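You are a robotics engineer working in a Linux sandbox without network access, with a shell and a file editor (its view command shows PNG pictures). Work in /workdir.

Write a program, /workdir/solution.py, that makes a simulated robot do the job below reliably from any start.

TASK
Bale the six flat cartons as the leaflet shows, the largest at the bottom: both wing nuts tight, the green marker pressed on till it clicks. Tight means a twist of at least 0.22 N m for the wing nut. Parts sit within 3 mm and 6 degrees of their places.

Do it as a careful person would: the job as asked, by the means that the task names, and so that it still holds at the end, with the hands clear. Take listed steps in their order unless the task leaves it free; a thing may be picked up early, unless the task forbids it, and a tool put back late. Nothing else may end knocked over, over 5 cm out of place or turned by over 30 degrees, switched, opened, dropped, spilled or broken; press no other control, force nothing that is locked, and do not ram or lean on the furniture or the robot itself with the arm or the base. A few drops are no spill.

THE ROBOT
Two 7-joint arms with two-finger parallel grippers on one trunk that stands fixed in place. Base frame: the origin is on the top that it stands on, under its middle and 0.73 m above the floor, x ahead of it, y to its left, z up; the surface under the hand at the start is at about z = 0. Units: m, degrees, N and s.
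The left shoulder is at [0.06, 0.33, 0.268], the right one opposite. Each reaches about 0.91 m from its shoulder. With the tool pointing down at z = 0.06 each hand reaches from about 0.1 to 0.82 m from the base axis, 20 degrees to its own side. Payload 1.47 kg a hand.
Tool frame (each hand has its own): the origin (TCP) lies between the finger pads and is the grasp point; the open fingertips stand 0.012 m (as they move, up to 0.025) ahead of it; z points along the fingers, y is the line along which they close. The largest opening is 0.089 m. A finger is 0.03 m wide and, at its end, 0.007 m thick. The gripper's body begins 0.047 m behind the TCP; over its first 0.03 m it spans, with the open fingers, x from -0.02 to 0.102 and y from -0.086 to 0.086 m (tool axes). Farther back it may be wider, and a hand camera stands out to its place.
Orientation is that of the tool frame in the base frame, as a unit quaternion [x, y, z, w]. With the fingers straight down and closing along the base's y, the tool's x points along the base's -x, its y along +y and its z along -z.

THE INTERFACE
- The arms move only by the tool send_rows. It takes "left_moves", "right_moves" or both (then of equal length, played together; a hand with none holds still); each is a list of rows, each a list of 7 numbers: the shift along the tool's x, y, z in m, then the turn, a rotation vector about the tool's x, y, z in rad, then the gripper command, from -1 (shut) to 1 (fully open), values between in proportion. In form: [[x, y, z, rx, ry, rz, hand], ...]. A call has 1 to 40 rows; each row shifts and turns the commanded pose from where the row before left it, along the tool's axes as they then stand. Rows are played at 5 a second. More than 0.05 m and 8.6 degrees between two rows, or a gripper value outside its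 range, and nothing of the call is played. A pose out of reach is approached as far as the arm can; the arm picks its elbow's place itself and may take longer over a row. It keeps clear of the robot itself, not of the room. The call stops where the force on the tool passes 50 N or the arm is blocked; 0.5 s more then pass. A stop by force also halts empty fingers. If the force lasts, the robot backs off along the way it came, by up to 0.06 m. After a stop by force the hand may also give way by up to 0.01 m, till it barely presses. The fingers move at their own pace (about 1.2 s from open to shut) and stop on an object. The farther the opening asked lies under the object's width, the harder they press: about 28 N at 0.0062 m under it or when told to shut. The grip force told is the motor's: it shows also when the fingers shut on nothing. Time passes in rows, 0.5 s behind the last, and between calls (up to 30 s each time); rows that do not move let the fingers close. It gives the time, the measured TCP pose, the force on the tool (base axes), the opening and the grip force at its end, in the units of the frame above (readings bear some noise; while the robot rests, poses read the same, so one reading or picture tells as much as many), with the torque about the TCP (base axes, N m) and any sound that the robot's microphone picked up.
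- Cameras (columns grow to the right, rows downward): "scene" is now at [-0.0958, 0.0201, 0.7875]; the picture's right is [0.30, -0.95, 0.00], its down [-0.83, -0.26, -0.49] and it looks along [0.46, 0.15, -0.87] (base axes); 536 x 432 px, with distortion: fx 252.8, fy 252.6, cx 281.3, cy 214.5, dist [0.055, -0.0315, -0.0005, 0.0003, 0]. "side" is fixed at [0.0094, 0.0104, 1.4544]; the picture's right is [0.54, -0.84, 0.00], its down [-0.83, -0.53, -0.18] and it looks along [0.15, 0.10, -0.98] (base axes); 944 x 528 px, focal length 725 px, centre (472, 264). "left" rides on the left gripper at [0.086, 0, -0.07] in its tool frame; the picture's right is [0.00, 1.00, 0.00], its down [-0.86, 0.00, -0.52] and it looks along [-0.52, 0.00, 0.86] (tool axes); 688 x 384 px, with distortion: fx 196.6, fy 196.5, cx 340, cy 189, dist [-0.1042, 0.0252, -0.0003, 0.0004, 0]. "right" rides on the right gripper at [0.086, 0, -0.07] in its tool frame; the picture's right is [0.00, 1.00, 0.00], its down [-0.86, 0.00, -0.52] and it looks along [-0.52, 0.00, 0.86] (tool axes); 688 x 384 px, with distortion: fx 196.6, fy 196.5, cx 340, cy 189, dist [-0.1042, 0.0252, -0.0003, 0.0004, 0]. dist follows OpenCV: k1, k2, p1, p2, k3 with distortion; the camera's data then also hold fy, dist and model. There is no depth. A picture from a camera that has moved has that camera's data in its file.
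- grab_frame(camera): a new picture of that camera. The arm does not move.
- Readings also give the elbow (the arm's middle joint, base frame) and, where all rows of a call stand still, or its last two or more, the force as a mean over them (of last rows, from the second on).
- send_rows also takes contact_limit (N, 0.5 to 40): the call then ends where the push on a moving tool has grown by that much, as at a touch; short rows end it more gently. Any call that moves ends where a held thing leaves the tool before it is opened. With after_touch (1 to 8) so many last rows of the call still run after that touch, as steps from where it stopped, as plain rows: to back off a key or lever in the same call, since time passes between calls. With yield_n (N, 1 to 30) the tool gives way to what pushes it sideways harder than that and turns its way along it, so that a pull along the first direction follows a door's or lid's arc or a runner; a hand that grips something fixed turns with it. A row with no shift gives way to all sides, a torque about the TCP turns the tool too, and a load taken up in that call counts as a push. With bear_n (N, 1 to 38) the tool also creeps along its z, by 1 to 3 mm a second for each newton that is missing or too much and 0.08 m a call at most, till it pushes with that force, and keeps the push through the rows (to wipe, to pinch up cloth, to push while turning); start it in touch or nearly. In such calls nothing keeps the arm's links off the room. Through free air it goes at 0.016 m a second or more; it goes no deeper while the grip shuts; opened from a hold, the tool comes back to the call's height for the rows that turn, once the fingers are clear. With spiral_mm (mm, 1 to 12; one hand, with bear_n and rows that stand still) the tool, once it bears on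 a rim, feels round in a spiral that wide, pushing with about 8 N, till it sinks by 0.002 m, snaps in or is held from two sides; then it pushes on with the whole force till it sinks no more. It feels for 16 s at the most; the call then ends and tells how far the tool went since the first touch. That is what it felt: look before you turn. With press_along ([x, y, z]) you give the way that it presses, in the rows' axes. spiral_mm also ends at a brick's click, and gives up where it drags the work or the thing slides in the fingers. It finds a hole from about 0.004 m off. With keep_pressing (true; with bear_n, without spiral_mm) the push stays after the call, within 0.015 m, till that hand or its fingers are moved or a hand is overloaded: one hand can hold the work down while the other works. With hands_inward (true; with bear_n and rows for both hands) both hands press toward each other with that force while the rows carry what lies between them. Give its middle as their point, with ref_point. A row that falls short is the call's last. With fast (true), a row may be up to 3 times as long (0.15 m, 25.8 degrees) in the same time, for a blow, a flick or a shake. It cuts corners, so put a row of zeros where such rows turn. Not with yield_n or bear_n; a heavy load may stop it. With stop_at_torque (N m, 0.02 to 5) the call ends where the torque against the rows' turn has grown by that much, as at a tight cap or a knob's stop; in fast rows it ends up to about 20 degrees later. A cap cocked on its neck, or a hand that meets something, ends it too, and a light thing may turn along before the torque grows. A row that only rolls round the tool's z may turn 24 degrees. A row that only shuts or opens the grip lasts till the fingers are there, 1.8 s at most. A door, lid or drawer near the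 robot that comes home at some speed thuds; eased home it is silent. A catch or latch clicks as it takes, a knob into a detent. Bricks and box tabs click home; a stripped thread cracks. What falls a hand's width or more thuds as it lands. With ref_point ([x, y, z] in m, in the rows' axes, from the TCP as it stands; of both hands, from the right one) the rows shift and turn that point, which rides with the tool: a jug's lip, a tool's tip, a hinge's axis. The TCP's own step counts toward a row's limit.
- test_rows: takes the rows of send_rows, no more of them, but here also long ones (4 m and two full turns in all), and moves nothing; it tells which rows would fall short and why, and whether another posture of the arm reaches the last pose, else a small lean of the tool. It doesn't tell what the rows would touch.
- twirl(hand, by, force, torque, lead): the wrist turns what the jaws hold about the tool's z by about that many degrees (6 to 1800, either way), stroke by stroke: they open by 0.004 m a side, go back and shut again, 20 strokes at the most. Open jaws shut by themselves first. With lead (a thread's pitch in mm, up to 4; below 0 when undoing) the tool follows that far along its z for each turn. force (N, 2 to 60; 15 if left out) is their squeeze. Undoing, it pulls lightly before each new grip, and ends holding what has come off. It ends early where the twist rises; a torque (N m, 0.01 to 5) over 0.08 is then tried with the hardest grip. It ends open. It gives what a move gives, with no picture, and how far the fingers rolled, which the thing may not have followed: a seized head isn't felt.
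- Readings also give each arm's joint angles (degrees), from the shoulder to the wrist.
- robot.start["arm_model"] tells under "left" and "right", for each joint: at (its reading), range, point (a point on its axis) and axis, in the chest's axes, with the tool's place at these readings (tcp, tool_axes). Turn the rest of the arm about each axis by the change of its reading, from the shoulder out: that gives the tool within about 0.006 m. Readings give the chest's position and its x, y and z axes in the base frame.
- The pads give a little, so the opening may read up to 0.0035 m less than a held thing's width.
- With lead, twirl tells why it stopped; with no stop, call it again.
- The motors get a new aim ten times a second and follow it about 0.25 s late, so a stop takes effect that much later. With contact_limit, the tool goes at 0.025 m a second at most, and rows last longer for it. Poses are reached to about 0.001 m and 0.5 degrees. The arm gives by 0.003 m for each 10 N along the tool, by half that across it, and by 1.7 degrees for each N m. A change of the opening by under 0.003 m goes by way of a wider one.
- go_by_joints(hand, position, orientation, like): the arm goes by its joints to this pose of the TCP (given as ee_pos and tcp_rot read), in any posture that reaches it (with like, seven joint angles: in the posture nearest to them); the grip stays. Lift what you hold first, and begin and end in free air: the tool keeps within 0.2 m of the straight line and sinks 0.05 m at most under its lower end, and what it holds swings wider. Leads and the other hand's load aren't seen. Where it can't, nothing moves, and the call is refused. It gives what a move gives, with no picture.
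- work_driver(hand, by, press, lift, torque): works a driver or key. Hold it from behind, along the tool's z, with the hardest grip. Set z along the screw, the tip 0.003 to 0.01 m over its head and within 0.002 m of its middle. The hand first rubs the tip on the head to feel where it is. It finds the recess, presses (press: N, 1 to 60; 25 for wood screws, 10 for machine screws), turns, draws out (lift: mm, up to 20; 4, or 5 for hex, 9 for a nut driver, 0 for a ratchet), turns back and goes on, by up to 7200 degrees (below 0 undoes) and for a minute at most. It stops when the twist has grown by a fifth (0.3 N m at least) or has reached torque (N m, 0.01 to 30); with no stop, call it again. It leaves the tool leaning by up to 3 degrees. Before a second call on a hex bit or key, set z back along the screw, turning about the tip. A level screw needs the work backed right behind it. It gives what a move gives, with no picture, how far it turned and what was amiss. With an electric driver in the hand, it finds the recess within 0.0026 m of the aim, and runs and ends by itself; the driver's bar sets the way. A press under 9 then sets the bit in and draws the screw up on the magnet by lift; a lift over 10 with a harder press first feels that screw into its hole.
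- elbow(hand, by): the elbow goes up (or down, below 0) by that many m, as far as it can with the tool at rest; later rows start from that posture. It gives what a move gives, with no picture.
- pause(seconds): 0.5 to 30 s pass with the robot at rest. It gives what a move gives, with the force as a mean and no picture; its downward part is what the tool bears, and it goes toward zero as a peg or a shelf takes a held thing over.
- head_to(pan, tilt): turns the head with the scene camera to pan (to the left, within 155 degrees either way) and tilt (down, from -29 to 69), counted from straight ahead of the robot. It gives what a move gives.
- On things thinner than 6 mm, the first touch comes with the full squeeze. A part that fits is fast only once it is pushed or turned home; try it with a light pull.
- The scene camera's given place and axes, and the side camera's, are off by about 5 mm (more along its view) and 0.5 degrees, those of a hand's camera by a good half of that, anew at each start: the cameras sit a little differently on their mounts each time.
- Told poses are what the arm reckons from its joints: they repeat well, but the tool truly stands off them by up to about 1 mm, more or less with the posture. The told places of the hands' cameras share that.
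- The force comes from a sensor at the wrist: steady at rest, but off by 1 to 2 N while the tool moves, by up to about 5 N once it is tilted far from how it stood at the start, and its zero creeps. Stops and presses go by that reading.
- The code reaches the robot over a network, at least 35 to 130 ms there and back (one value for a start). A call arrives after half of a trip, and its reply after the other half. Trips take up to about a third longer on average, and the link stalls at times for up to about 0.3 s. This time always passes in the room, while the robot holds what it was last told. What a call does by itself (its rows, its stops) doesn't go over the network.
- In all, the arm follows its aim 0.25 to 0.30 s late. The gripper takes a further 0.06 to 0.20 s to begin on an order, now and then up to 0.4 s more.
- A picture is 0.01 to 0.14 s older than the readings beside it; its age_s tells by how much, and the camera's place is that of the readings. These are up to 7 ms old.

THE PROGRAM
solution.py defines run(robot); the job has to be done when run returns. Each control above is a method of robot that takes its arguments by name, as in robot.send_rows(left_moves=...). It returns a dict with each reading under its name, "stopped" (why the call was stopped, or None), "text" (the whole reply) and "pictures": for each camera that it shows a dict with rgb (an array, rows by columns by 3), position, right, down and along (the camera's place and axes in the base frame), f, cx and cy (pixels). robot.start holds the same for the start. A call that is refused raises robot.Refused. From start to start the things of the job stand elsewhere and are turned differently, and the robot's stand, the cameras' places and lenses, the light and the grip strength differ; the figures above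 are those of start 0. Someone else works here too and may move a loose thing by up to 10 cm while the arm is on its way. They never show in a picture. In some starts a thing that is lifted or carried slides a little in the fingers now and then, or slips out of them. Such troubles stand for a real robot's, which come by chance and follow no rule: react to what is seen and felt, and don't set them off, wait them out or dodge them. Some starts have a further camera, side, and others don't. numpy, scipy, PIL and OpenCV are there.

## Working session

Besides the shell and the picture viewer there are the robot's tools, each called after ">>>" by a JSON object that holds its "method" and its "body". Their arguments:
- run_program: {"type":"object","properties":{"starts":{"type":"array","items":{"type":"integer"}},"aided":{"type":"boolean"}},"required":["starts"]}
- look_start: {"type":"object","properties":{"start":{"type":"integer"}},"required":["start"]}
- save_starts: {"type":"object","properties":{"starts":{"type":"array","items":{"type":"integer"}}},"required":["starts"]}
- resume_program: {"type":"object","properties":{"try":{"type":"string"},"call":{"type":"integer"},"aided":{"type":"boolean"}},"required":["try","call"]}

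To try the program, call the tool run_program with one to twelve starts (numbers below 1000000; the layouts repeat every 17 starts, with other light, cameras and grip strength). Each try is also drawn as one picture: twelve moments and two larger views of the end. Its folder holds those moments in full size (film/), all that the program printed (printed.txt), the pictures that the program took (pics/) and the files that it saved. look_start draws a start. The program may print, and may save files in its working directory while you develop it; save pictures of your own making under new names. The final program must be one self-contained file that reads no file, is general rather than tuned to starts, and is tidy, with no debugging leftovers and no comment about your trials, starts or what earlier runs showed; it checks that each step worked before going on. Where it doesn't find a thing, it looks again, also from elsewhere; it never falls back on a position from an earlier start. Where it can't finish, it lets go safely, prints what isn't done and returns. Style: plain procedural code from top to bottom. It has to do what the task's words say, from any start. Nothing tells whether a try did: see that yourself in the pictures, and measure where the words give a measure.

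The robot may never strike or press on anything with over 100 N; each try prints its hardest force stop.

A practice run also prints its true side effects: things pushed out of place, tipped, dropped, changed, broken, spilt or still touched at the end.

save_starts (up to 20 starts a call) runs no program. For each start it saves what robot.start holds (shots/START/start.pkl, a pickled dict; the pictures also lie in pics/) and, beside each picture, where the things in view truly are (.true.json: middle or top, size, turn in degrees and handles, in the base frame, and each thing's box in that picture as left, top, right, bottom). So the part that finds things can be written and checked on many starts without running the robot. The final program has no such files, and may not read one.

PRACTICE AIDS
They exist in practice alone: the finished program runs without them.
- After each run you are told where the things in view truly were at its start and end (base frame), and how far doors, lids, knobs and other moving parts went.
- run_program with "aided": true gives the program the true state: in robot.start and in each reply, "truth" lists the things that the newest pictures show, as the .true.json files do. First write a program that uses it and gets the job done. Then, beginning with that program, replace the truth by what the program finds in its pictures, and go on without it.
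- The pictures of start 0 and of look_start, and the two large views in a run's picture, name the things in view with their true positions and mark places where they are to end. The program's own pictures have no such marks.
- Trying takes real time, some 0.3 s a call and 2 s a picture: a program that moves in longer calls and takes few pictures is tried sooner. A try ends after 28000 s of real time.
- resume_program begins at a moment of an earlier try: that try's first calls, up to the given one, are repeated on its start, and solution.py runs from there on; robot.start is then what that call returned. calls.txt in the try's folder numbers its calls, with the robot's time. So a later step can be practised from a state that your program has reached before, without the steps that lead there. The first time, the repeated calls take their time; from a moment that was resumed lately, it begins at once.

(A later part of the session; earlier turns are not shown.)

```bash
cd /workdir && wc -l src/*.py dev/*.py && cat src/1_head.py
```

```text
    80 src/1_head.py
   350 src/2_motion.py
   390 src/3_vision.py
   389 src/4_steps.py
   228 src/5_rescue.py
     5 dev/a1.py
    35 dev/a2.py
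     9 dev/a3.py
    20 dev/a4.py
    67 dev/dry.py
    13 dev/e1.py
    20 dev/e10.py
    20 dev/e11.py
    26 dev/e12.py
    25 dev/e13.py
    39 dev/e14.py
    18 dev/e15.py
    23 dev/e16.py
    10 dev/e17.py
    25 dev/e18.py
    21 dev/e2.py
    36 dev/e3.py
    20 dev/e4.py
    50 dev/e5.py
    57 dev/e6.py
    42 dev/e7.py
    57 dev/e8.py
    21 dev/e9.py
    36 dev/geo.py
    12 dev/k2.py
    17 dev/k3.py
    34 dev/kin.py
    53 dev/lab.py
    48 dev/lib0.py
    61 dev/lib1.py
    18 dev/mont.py
    18 dev/quick.py
    62 dev/stray.py
    36 dev/stubs.py
     9 dev/summ.py
    19 dev/t1.py
    18 dev/t10.py
    20 dev/t11.py
    10 dev/t12.py
     8 dev/t13.py
    16 dev/t14.py
    19 dev/t2.py
    15 dev/t3.py
    12 dev/t4.py
    20 dev/t5.py
    10 dev/t6.py
    16 dev/t7.py
    13 dev/t8.py
    17 dev/t9.py
     5 dev/v1.py
     9 dev/v10.py
    12 dev/v11.py
    10 dev/v2.py
     7 dev/v3.py
     4 dev/v4.py
    12 dev/v5.py
     6 dev/v6.py
    14 dev/v7.py
    10 dev/v8.py
     8 dev/v9.py
   109 dev/wrap.py
    19 dev/x1.py
    23 dev/x2.py
    11 dev/x3.py
    34 dev/x4.py
    28 dev/x5.py
  3034 total
"""Bale six flat cartons: posts, cartons from large to small, press bar, wing nuts, marker.

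Lengths are in m, angles in degrees. A spot is a pose of a hand's TCP, written as
[x, y, z, yaw, lean about x, lean about y], with x and y turned by the yaw. With all three
angles 0 the fingers point straight down and close along the base's y.
"""
from collections import namedtuple
from types import SimpleNamespace

import cv2
import numpy as np
from scipy import ndimage
from scipy.optimize import least_squares
from scipy.spatial.transform import Rotation

# The parts. Places on the board are counted from its middle, with y along the studs.
BOARD_SIZE, BOARD_TOP = (0.24, 0.29), 0.020
HOLES = np.array([[0.102, 0.06], [0.102, -0.06], [-0.102, 0.06], [-0.102, -0.06]])
HOLE_RADIUS = 0.0085
STUDS, STUD_TOP = np.array([[0.0, -0.12], [0.0, 0.12]]), 0.100
POST_RADIUS, POST_FOOT, POST_TOP = 0.008, 0.003, 0.083
CARTONS = {'large': (0.18, 0.22), 'medium': (0.155, 0.19), 'small': (0.13, 0.16)}
CARTON_THICK, CARTON_CORNER = 0.0069, 0.003  # the corners are cut back by that much
RACK_FLOOR, RACK_TOP, HOLDER_TOP = 0.008, 0.06, 0.022
STACK_TOP = BOARD_TOP + 6 * CARTON_THICK
BAR_SIZE, BAR_THICK, PIN_TOP = (0.27, 0.032), 0.016, 0.028
BAR_TOP = STACK_TOP + BAR_THICK
HUB_RADIUS, HUB_TOP, WING_SPAN, NUT_TOP, PITCH = 0.0095, 0.012, 0.046, 0.023, 0.00125
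WING = ((0.009, 0.004), (0.020, 0.010), (0.023, 0.020), (0.016, 0.023), (0.009, 0.012))  # its corners, out and up
THREAD_START = BAR_TOP + 0.008  # a nut's underside where its thread catches
NUT_GRASP, SWING = 0.028, 0.062  # the TCP's height over a nut's underside, and the opening that clears its wings
MARKER_RADIUS, MARKER_TOP = 0.014, 0.018
LEAFLET_WIDTH, LEAFLET_LEAN, LEAFLET_DEPTH, LEAFLET_TOP = 0.42, 0.17, 0.193, 0.265
BENCH_BEHIND = 0.42  # from the board's middle to the back of the bench that it is screwed to
# Length, width, foot and top of each thing as it waits on the table; of a leaflet, its lowest strip.
SIZES = {'board': (*BOARD_SIZE, 0, BOARD_TOP), 'leaflet': (0.04, LEAFLET_WIDTH, 0, 0.005),
         'post': (2 * POST_RADIUS, 2 * POST_RADIUS, POST_FOOT, POST_TOP), 'bar': (*BAR_SIZE, 0, BAR_THICK),
         'nut': (WING_SPAN, 2 * HUB_RADIUS, 0, NUT_TOP), 'marker': (2 * MARKER_RADIUS, 2 * MARKER_RADIUS, 0, MARKER_TOP),
         **{kind: (long, CARTON_THICK, RACK_FLOOR, RACK_FLOOR + short) for kind, (short, long) in CARTONS.items()}}
# Where a carton on the pile is measured and pushed: an edge's outward normal, and the place along that edge.
EDGES = (((1, 0), 0.0), ((0, 1), 0.045), ((0, 1), -0.045))
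NAMES = {'post': 'guide post', 'bar': 'press bar', 'nut': 'wing nut', 'marker': 'marker', **{kind: kind + ' carton' for kind in CARTONS}}
TIGHT = 0.5  # N m, well over the 0.22 that is asked for

# Colours, as log(red / green) and log(blue / green), less those of the table.
TINTS = {'wood': (0.14, -0.14), 'kraft': (0.18, -0.28), 'grey': (-0.06, 0.11), 'yellow': (0.17, -0.75),
         'green': (-0.58, -0.24), 'blue': (-0.43, 0.53), 'red': (0.7, -0.04)}
COLOURS = {'board': 'wood', 'leaflet': 'grey', 'post': 'yellow', 'bar': 'blue', 'nut': 'grey', 'marker': 'green',
           'large': 'kraft', 'medium': 'grey', 'small': 'red'}
# How many there are of each thing, and the least contrast of an outline that counts as one.
WANTED = {'board': (1, 0.2), 'leaflet': (2, 0.12), 'post': (4, 0.22), 'bar': (1, 0.28), 'nut': (2, 0.2), 'marker': (1, 0.35),
          'large': (2, 0.1), 'medium': (2, 0.1), 'small': (2, 0.1)}
SHOWN = 0.25  # the least share of a fallen part's outline that has to show in its colour
TOPPLE = {'post': 4, 'bar': 10, 'nut': 36, 'marker': 42}  # the tilt from which a part still drops onto its underside
CELL = 0.002

# The robot.
HANDS, OTHER = ('right', 'left'), {'right': 'left', 'left': 'right'}
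SHOULDER = {'left': np.array([0.06, 0.33, 0.268]), 'right': np.array([0.06, -0.33, 0.268])}
PARK = {'left': np.array([0.24, 0.57]), 'right': np.array([0.24, -0.57])}
DOWN = np.diag([-1.0, 1.0, -1.0])
OPEN, FINGER_THICK = 0.0888, 0.0065
HIGH = 0.33  # a hand at this height is over everything on the table

bot = SimpleNamespace(robot=None, reading=None, busy=None, aim={}, width={}, load={}, offset={}, mount={}, skew={}, cast={}, sounds=[])
job = SimpleNamespace(board=None, blocks={}, loose={}, left={}, tight=False)

# A way to do something: the hand, the spots it goes through, its opening, the obstacles it means to touch,
# and what else speaks against it.
Option = namedtuple('Option', 'hand spots width skip cost', defaults=[(), 0.0])


class Trouble(Exception):
    """A step did not work out."""


class Slipped(Trouble):
    """What the hand carried has left the fingers."""
```

```bash
cd /workdir && cat src/2_motion.py
```

```text
# ---------------------------------------------------------------- poses and moves

def wrap(angle, period=360.0):
    return (angle + period / 2) % period - period / 2


def heading(yaw):
    return np.array([np.cos(np.radians(yaw)), np.sin(np.radians(yaw))])


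def yaw_of(vector):
    return np.degrees(np.arctan2(vector[1], vector[0]))


def turned(points, yaw):
    c, s = heading(yaw)
    return np.asarray(points, float) @ np.array([[c, s], [-s, c]])


def at_level(xy, z):
    xy = np.asarray(xy, float)
    return np.concatenate([xy, np.broadcast_to(z, xy.shape[:-1])[..., None]], -1)


def on_board(points):
    return job.board[:2] + turned(points, job.board[2])


def spot(xy, z, yaw, lean=(0.0, 0.0)):
    return np.array([xy[0], xy[1], z, yaw, lean[0], lean[1]], float)


def shifted(place, by):
    return place + np.r_[by, np.zeros(6 - len(by))]


def at_height(place, z):
    return shifted(place, [0, 0, z - place[2]])


def axes_of(place):
    """The tool's axes at a spot, as columns."""
    lean = Rotation.from_rotvec([place[4], place[5], 0], degrees=True)
    return (Rotation.from_euler('z', place[3], degrees=True) * lean).as_matrix() @ DOWN


def spot_of(point, axes):
    """The spot at a point with these axes of the tool."""
    lean = np.cross([0, 0, -1], axes[:, 2]) / np.sinc(np.arccos(np.clip(-axes[2, 2], -1, 1)) / np.pi)
    yaw = yaw_of(Rotation.from_rotvec(-lean).as_matrix() @ axes @ DOWN[0])
    return np.r_[point, yaw, turned(np.degrees(lean[:2]), -yaw)]


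def measured(hand):
    """The spot where the hand is, by the newest reading."""
    return spot_of(bot.reading[hand + '_ee_pos'] - bot.offset[hand], Rotation.from_quat(bot.reading[hand + '_tcp_rot']).as_matrix())


def bearing(hand, xy):
    return yaw_of(np.asarray(xy)[:2] - SHOULDER[hand][:2])


def radius_of(hand, xy):
    return np.linalg.norm(np.asarray(xy)[:2] - SHOULDER[hand][:2])


def within_reach(hand, xy, low=0.25, high=0.62):
    return SHOULDER[hand][:2] + np.clip(radius_of(hand, xy), low, high) * heading(bearing(hand, xy))


def roll_of(hand, place):
    """The wrist's roll at a spot, from 0 to 360; the wrist cannot pass through either end."""
    return (place[3] - bearing(hand, place)) % 360


def tip_reach(width):
    """How far the fingertips stand ahead of the TCP at this opening."""
    return np.sqrt(0.055 ** 2 - (width / 2 - 0.0089) ** 2) - 0.030


def opening(hand):
    return bot.reading[hand + '_opening']


def note(reply):
    bot.reading = reply
    bot.sounds += [line for line in reply['text'].split('\n') if line.startswith('heard')]


def rows_for(hand, path):
    """The rows that lead a hand along a path of (spot, opening)."""
    last, rows = bot.aim[hand], []
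    for place, width in path:
        axes = axes_of(last)
        turn = Rotation.from_matrix(axes.T @ axes_of(place)).as_rotvec()
        rows.append(np.r_[(place[:3] - last[:3]) @ axes, turn, np.clip(2 * width / OPEN - 1, -1, 1)].tolist())
        last = place
    return {hand + '_moves': rows}


def play(hand, path, **options):
    """Follow a path of (spot, opening). Returns why the hand was stopped, or None."""
    for first in range(0, len(path), 40):
        note(bot.robot.send_rows(**rows_for(hand, path[first:first + 40]), **options))
        last, bot.width[hand] = path[first:first + 40][-1]
        stopped = bot.reading['stopped']
        miss = measured(hand) - last
        miss[3] = wrap(miss[3])
        # Rows count from the commanded pose, which the readings show only with some scatter.
        lost = stopped or 'bear_n' in options or np.linalg.norm(miss[:3]) > 0.002 or np.abs(miss[3:]).max() > 2
        bot.aim[hand] = last + miss * (1.0 if lost else 0.5)
        if hand in bot.load and (opening(hand) < 0.002 or 'left the tool' in (stopped or '')):
            raise Slipped('it slipped out of the fingers')
        if stopped:
            return stopped
    return None


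def line(hand, start, goal, step=0.04):
    """Spots a row apart on a line that bends round the arm's foot and keeps the wrist within its range."""
    count = max(1, int(np.ceil(np.linalg.norm(goal[:3] - start[:3]) / step - 1e-6)))
    inner = min(radius_of(hand, start), radius_of(hand, goal), 0.25)
    while True:
        spots = np.linspace(start, goal, count + 1)
        spots[:, :2] = [within_reach(hand, place, inner, 1.0) for place in spots]
        rolls = np.linspace(roll_of(hand, start), roll_of(hand, goal), count + 1)
        spots[:, 3] = rolls + [bearing(hand, place) for place in spots]
        rows = np.diff(spots, axis=0)
        if np.linalg.norm(wrap(rows[:, 3:]), axis=1).max() < 8 and np.linalg.norm(rows[:, :3], axis=1).max() < 0.048:
            return list(spots[1:])
        count += 1


def move(hand, goal, width=None, step=0.04, **options):
    width = bot.width[hand] if width is None else width
    return play(hand, [(place, width) for place in line(hand, bot.aim[hand], goal, step)], **options)


def feel(hand, goal, force):
    """Go slowly toward a spot; True if something stopped the hand on the way."""
    return move(hand, goal, step=0.004, contact_limit=force) is not None


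def rise(hand, z, step=0.04):
    if bot.aim[hand][2] < z:
        move(hand, at_height(bot.aim[hand], z), step=step)


def grip(hand, width):
    """Open or shut the fingers. A fixed thing between them pulls the hand aside, but not its commanded pose."""
    aim = bot.aim[hand]
    play(hand, [(aim, width)])
    bot.aim[hand] = aim


def roll(hand, by, sink=0.0, rest=0, **options):
    """Turn the hand about the vertical, anticlockwise from above, and then rest for some rows."""
    aim, count = bot.aim[hand], int(np.ceil(abs(by) / 20))
    path = [(shifted(aim, [0, 0, -sink * i / count, by * i / count]), bot.width[hand]) for i in range(1, count + 1)]
    stopped = play(hand, path + path[-1:] * rest, **options)
    bot.aim[hand] = spot(aim, *bot.aim[hand][2:4], aim[4:])
    return stopped


def press(hand, force, **options):
    """Bear straight down with a force."""
    down = [*map(float, -axes_of(bot.aim[hand])[2])]
    return play(hand, [(bot.aim[hand], bot.width[hand])] * 5, bear_n=force, press_along=down, **options)


# ---------------------------------------------------------------- keeping clear

def block(xy, yaw, size, top):
    """An obstacle: a box that stands on the table."""
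    return np.array([xy[0], xy[1], yaw, size[0], size[1], top])


def box_points(x, y, z, gap=0.016):
    ticks = [np.linspace(low, high, int(abs(high - low) / gap) + 2) for low, high in (x, y, z)]
    return np.stack(np.meshgrid(*ticks), -1).reshape(-1, 3)


def body(size, place):
    """Points on the sides of an upright box, or of a cylinder if it is as wide as it is long."""
    length, width, foot, top = size
    if length == width:
        rim = heading(np.arange(0, 360, 15)).T * width / 2
    else:
        rim = box_points((-length / 2, length / 2), (-width / 2, width / 2), (0, 0))[::2, :2]
    heights = np.linspace(foot, top, int((top - foot) / 0.025) + 2)
    return np.vstack([at_level(place[:2] + turned(rim, place[2]), z) for z in heights])


def gripper_parts(width):
    """Points that fill the two fingers, the body, the camera and the wrist, in the tool's frame."""
    tip, inner, knuckle = tip_reach(width), width / 2, 0.054 + 0.4 * width
    finger = np.vstack([box_points((-0.015, 0.015), (inner, inner + 0.007), (tip - 0.012, tip)),
                        box_points((-0.015, 0.015), (inner, inner + 0.013), (tip - 0.04, tip - 0.012)),
                        box_points((-0.015, 0.015), (inner, (inner + knuckle) / 2), (tip - 0.06, tip - 0.045)),
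                        box_points((-0.015, 0.015), (inner, knuckle), (tip - 0.09, tip - 0.064))])
    return [finger, finger * [1, -1, 1], box_points((-0.03, 0.03), (-0.053, 0.053), (-0.08, -0.047)),
            box_points((0.04, 0.11), (-0.02, 0.02), (-0.095, -0.047), 0.024),
            box_points((-0.06, 0.04), (-0.053, 0.053), (-0.15, -0.08), 0.04),
            box_points((-0.045, 0.045), (-0.045, 0.045), (-0.32, -0.17), 0.05)]


def hand_points(hand, width):
    return np.vstack(gripper_parts(width) + ([bot.load[hand]] if hand in bot.load else []))


def strain(hand, place):
    """How near a spot is to the limits of the arm, with its elbow up: under 1 it is within them."""
    camera, _, along = axes_of(place).T
    back = place[:3] - 0.246 * along
    forearm = np.r_[heading(bearing(hand, back)), 0]
    for _ in range(3):  # the wrist's middle lies off the tool's axis, on the side that the forearm comes from
        outward = forearm - along * (forearm @ along)
        outward /= np.linalg.norm(outward)
        arm = back - 0.076 * outward - SHOULDER[hand]
        stretch = np.linalg.norm(arm)
        slope = np.arcsin(arm[2] / stretch) - np.arccos(min((stretch ** 2 + 0.035) / (0.703 * stretch), 1)) - 0.22
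        forearm = np.r_[np.cos(slope) * heading(yaw_of(arm)), np.sin(slope)]
    bend, spin = np.degrees(np.arccos(np.clip([forearm @ along, camera @ outward], -1, 1)))
    cramp = max(0.195 / radius_of(hand, back), 0.18 / radius_of(OTHER[hand], (back + place[:3]) / 2))
    return max(abs(stretch - 0.395) / 0.25, max(spin, abs(roll_of(hand, place) - 180)) / 166, (70 - bend) / 60, cramp)


def inside(offsets, yaw, size, margin=0.0):
    """Which offsets from a thing's middle lie within its footprint."""
    return (np.abs(turned(offsets, -yaw)) < np.array(size[:2]) / 2 + margin).all(-1)


def ground(cells, names=('table', 'board', 'holder', 'pile', 'bar', ('bar', 0))):
    """The height of what a small thing would lie on at these places."""
    return np.max([top * inside(cells - [x, y], yaw, (length, width))
                   for name in names for x, y, yaw, length, width, top in job.blocks.get(name, [])], 0)


def clearance(spots, points, skip=(), below=0.05):
    """The least distance from these points of a hand, at any of the spots, to an obstacle.

    Obstacles that end more than a given distance below all of the points do not count.
    """
    cloud = np.vstack([points @ axes_of(place).T + place[:3] for place in spots])
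    least, lowest = 1.0, cloud[:, 2].min()
    for name, blocks in job.blocks.items():
        for x, y, yaw, length, width, top in ([] if name in skip else blocks):
            if top > lowest - below:
                near = cloud[cloud[:, 2] < top + 0.05]
                aside = np.maximum(np.abs(turned(near[:, :2] - [x, y], -yaw)) - [length / 2, width / 2], 0)
                least = min(least, np.hypot(np.hypot(*aside.T), np.maximum(near[:, 2] - top, 0)).min())
    return least


def merit(option):
    """More for room around the hand, less for strain."""
    worst = max(strain(option.hand, place) for place in option.spots)
    room = clearance(option.spots, hand_points(option.hand, option.width), option.skip, 0) if worst < 1 else 0
    if room <= 0:
        return -np.inf
    return min(room / 0.015, 1) - max(worst - 0.75, 0) - 0.1 * worst + 0.1 * (option.hand == bot.busy) - option.cost


def raised(hand, place, z):
    """The spot lifted toward a height, as far as the arm reaches."""
    while z > place[2] and strain(hand, at_height(place, z)) > max(0.98, strain(hand, place)):
        z -= 0.01
    return at_height(place, max(z, place[2]))


def way(hand, start, goal, points):
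    """Spots from start to goal: up, across as low as is clear, and down. None if there is no clear way."""
    wanted = np.clip(0.9 * clearance([start, goal], points), 0.003, 0.018)
    best, best_room = None, 0.0
    for z in np.arange(min(start[2], goal[2]), HIGH + 0.07, 0.03):
        up, down = raised(hand, start, z), raised(hand, goal, z)
        middle = (up + down) / 2
        middle[:2] = within_reach(hand, middle, min(radius_of(hand, up), radius_of(hand, down), 0.25), 1.0)
        for share in (0.5, 0, 1):
            middle[3] = bearing(hand, middle) + roll_of(hand, start) * (1 - share) + roll_of(hand, goal) * share
            across = line(hand, up, raised(hand, middle, z)) + line(hand, raised(hand, middle, z), down)
            room = clearance(across, points)
            if room > best_room:
                best, best_room = line(hand, start, up) + across + line(hand, down, goal), room
            if room >= wanted:
                return best
    return best


def in_reach(hand, spots):
    path = [(place, bot.width[hand]) for place in spots[::-1][::len(spots) // 40 + 1][::-1]]
    return 'every row is in reach' in bot.robot.test_rows(**rows_for(hand, path))['text']


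def way_to(hand, goal, width):
    """The way to a spot for a hand that first narrows its fingers, if they are to be narrower."""
    if hand not in bot.load and width < opening(hand) - 0.015:
        grip(hand, width)
    return way(hand, bot.aim[hand], goal, hand_points(hand, max(width, opening(hand))))


def follow(hand, spots, width):
    if spots is None:
        raise Trouble('there is no clear way for the hand')
    stopped = play(hand, [(place, 0 if hand in bot.load else width) for place in spots])
    if stopped or np.linalg.norm(measured(hand)[:3] - spots[-1][:3]) > 0.01:
        raise Trouble('the arm was held up on its way')
    if bot.reading[hand + '_elbow'][2] < 0.5 and abs(bot.reading[hand + '_joint angles'][2]) > 35:
        note(bot.robot.elbow(hand=hand, by=0.1))


def travel(hand, goal, width=None):
    """Go to a spot in free air."""
    width = bot.width[hand] if width is None else width
    follow(hand, way_to(hand, goal, width), width)


def approach(options):
    """Go to the first spot of the best option that the arm can follow to its end. Returns that option."""
    scores = np.array([merit(option) for option in options])
    for index in np.argsort(-scores)[:np.sum(scores > -np.inf)]:
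        hand, spots, width = options[index][:3]
        use(hand)
        path = way_to(hand, spots[0], width)
        if path is not None and in_reach(hand, path + spots[1:]):
            follow(hand, path, width)
            return options[index]
    raise Trouble('no hand can get there')


def raise_elbow(hand, goal):
    """Go to a high spot in the posture with the elbow over the shoulder."""
    side = 1 if hand == 'right' else -1
    like = [side * bearing(hand, goal), -25, 0, 125, 0, 80, side * (180 - roll_of(hand, goal))]
    note(bot.robot.go_by_joints(hand=hand, position=[*map(float, goal[:3] + bot.offset[hand])], like=[*map(float, like)],
                                orientation=[*map(float, Rotation.from_matrix(axes_of(goal)).as_quat())]))
    bot.aim[hand] = measured(hand)


def park(hand):
    if np.linalg.norm(bot.aim[hand][:2] - PARK[hand]) > 0.02:
        travel(hand, spot(PARK[hand], HIGH, bearing(hand, PARK[hand]) + np.clip(roll_of(hand, bot.aim[hand]), 120, 240)))


def use(hand):
    """Get the other hand out of this one's way."""
    park(OTHER[hand])
    bot.busy = hand
```

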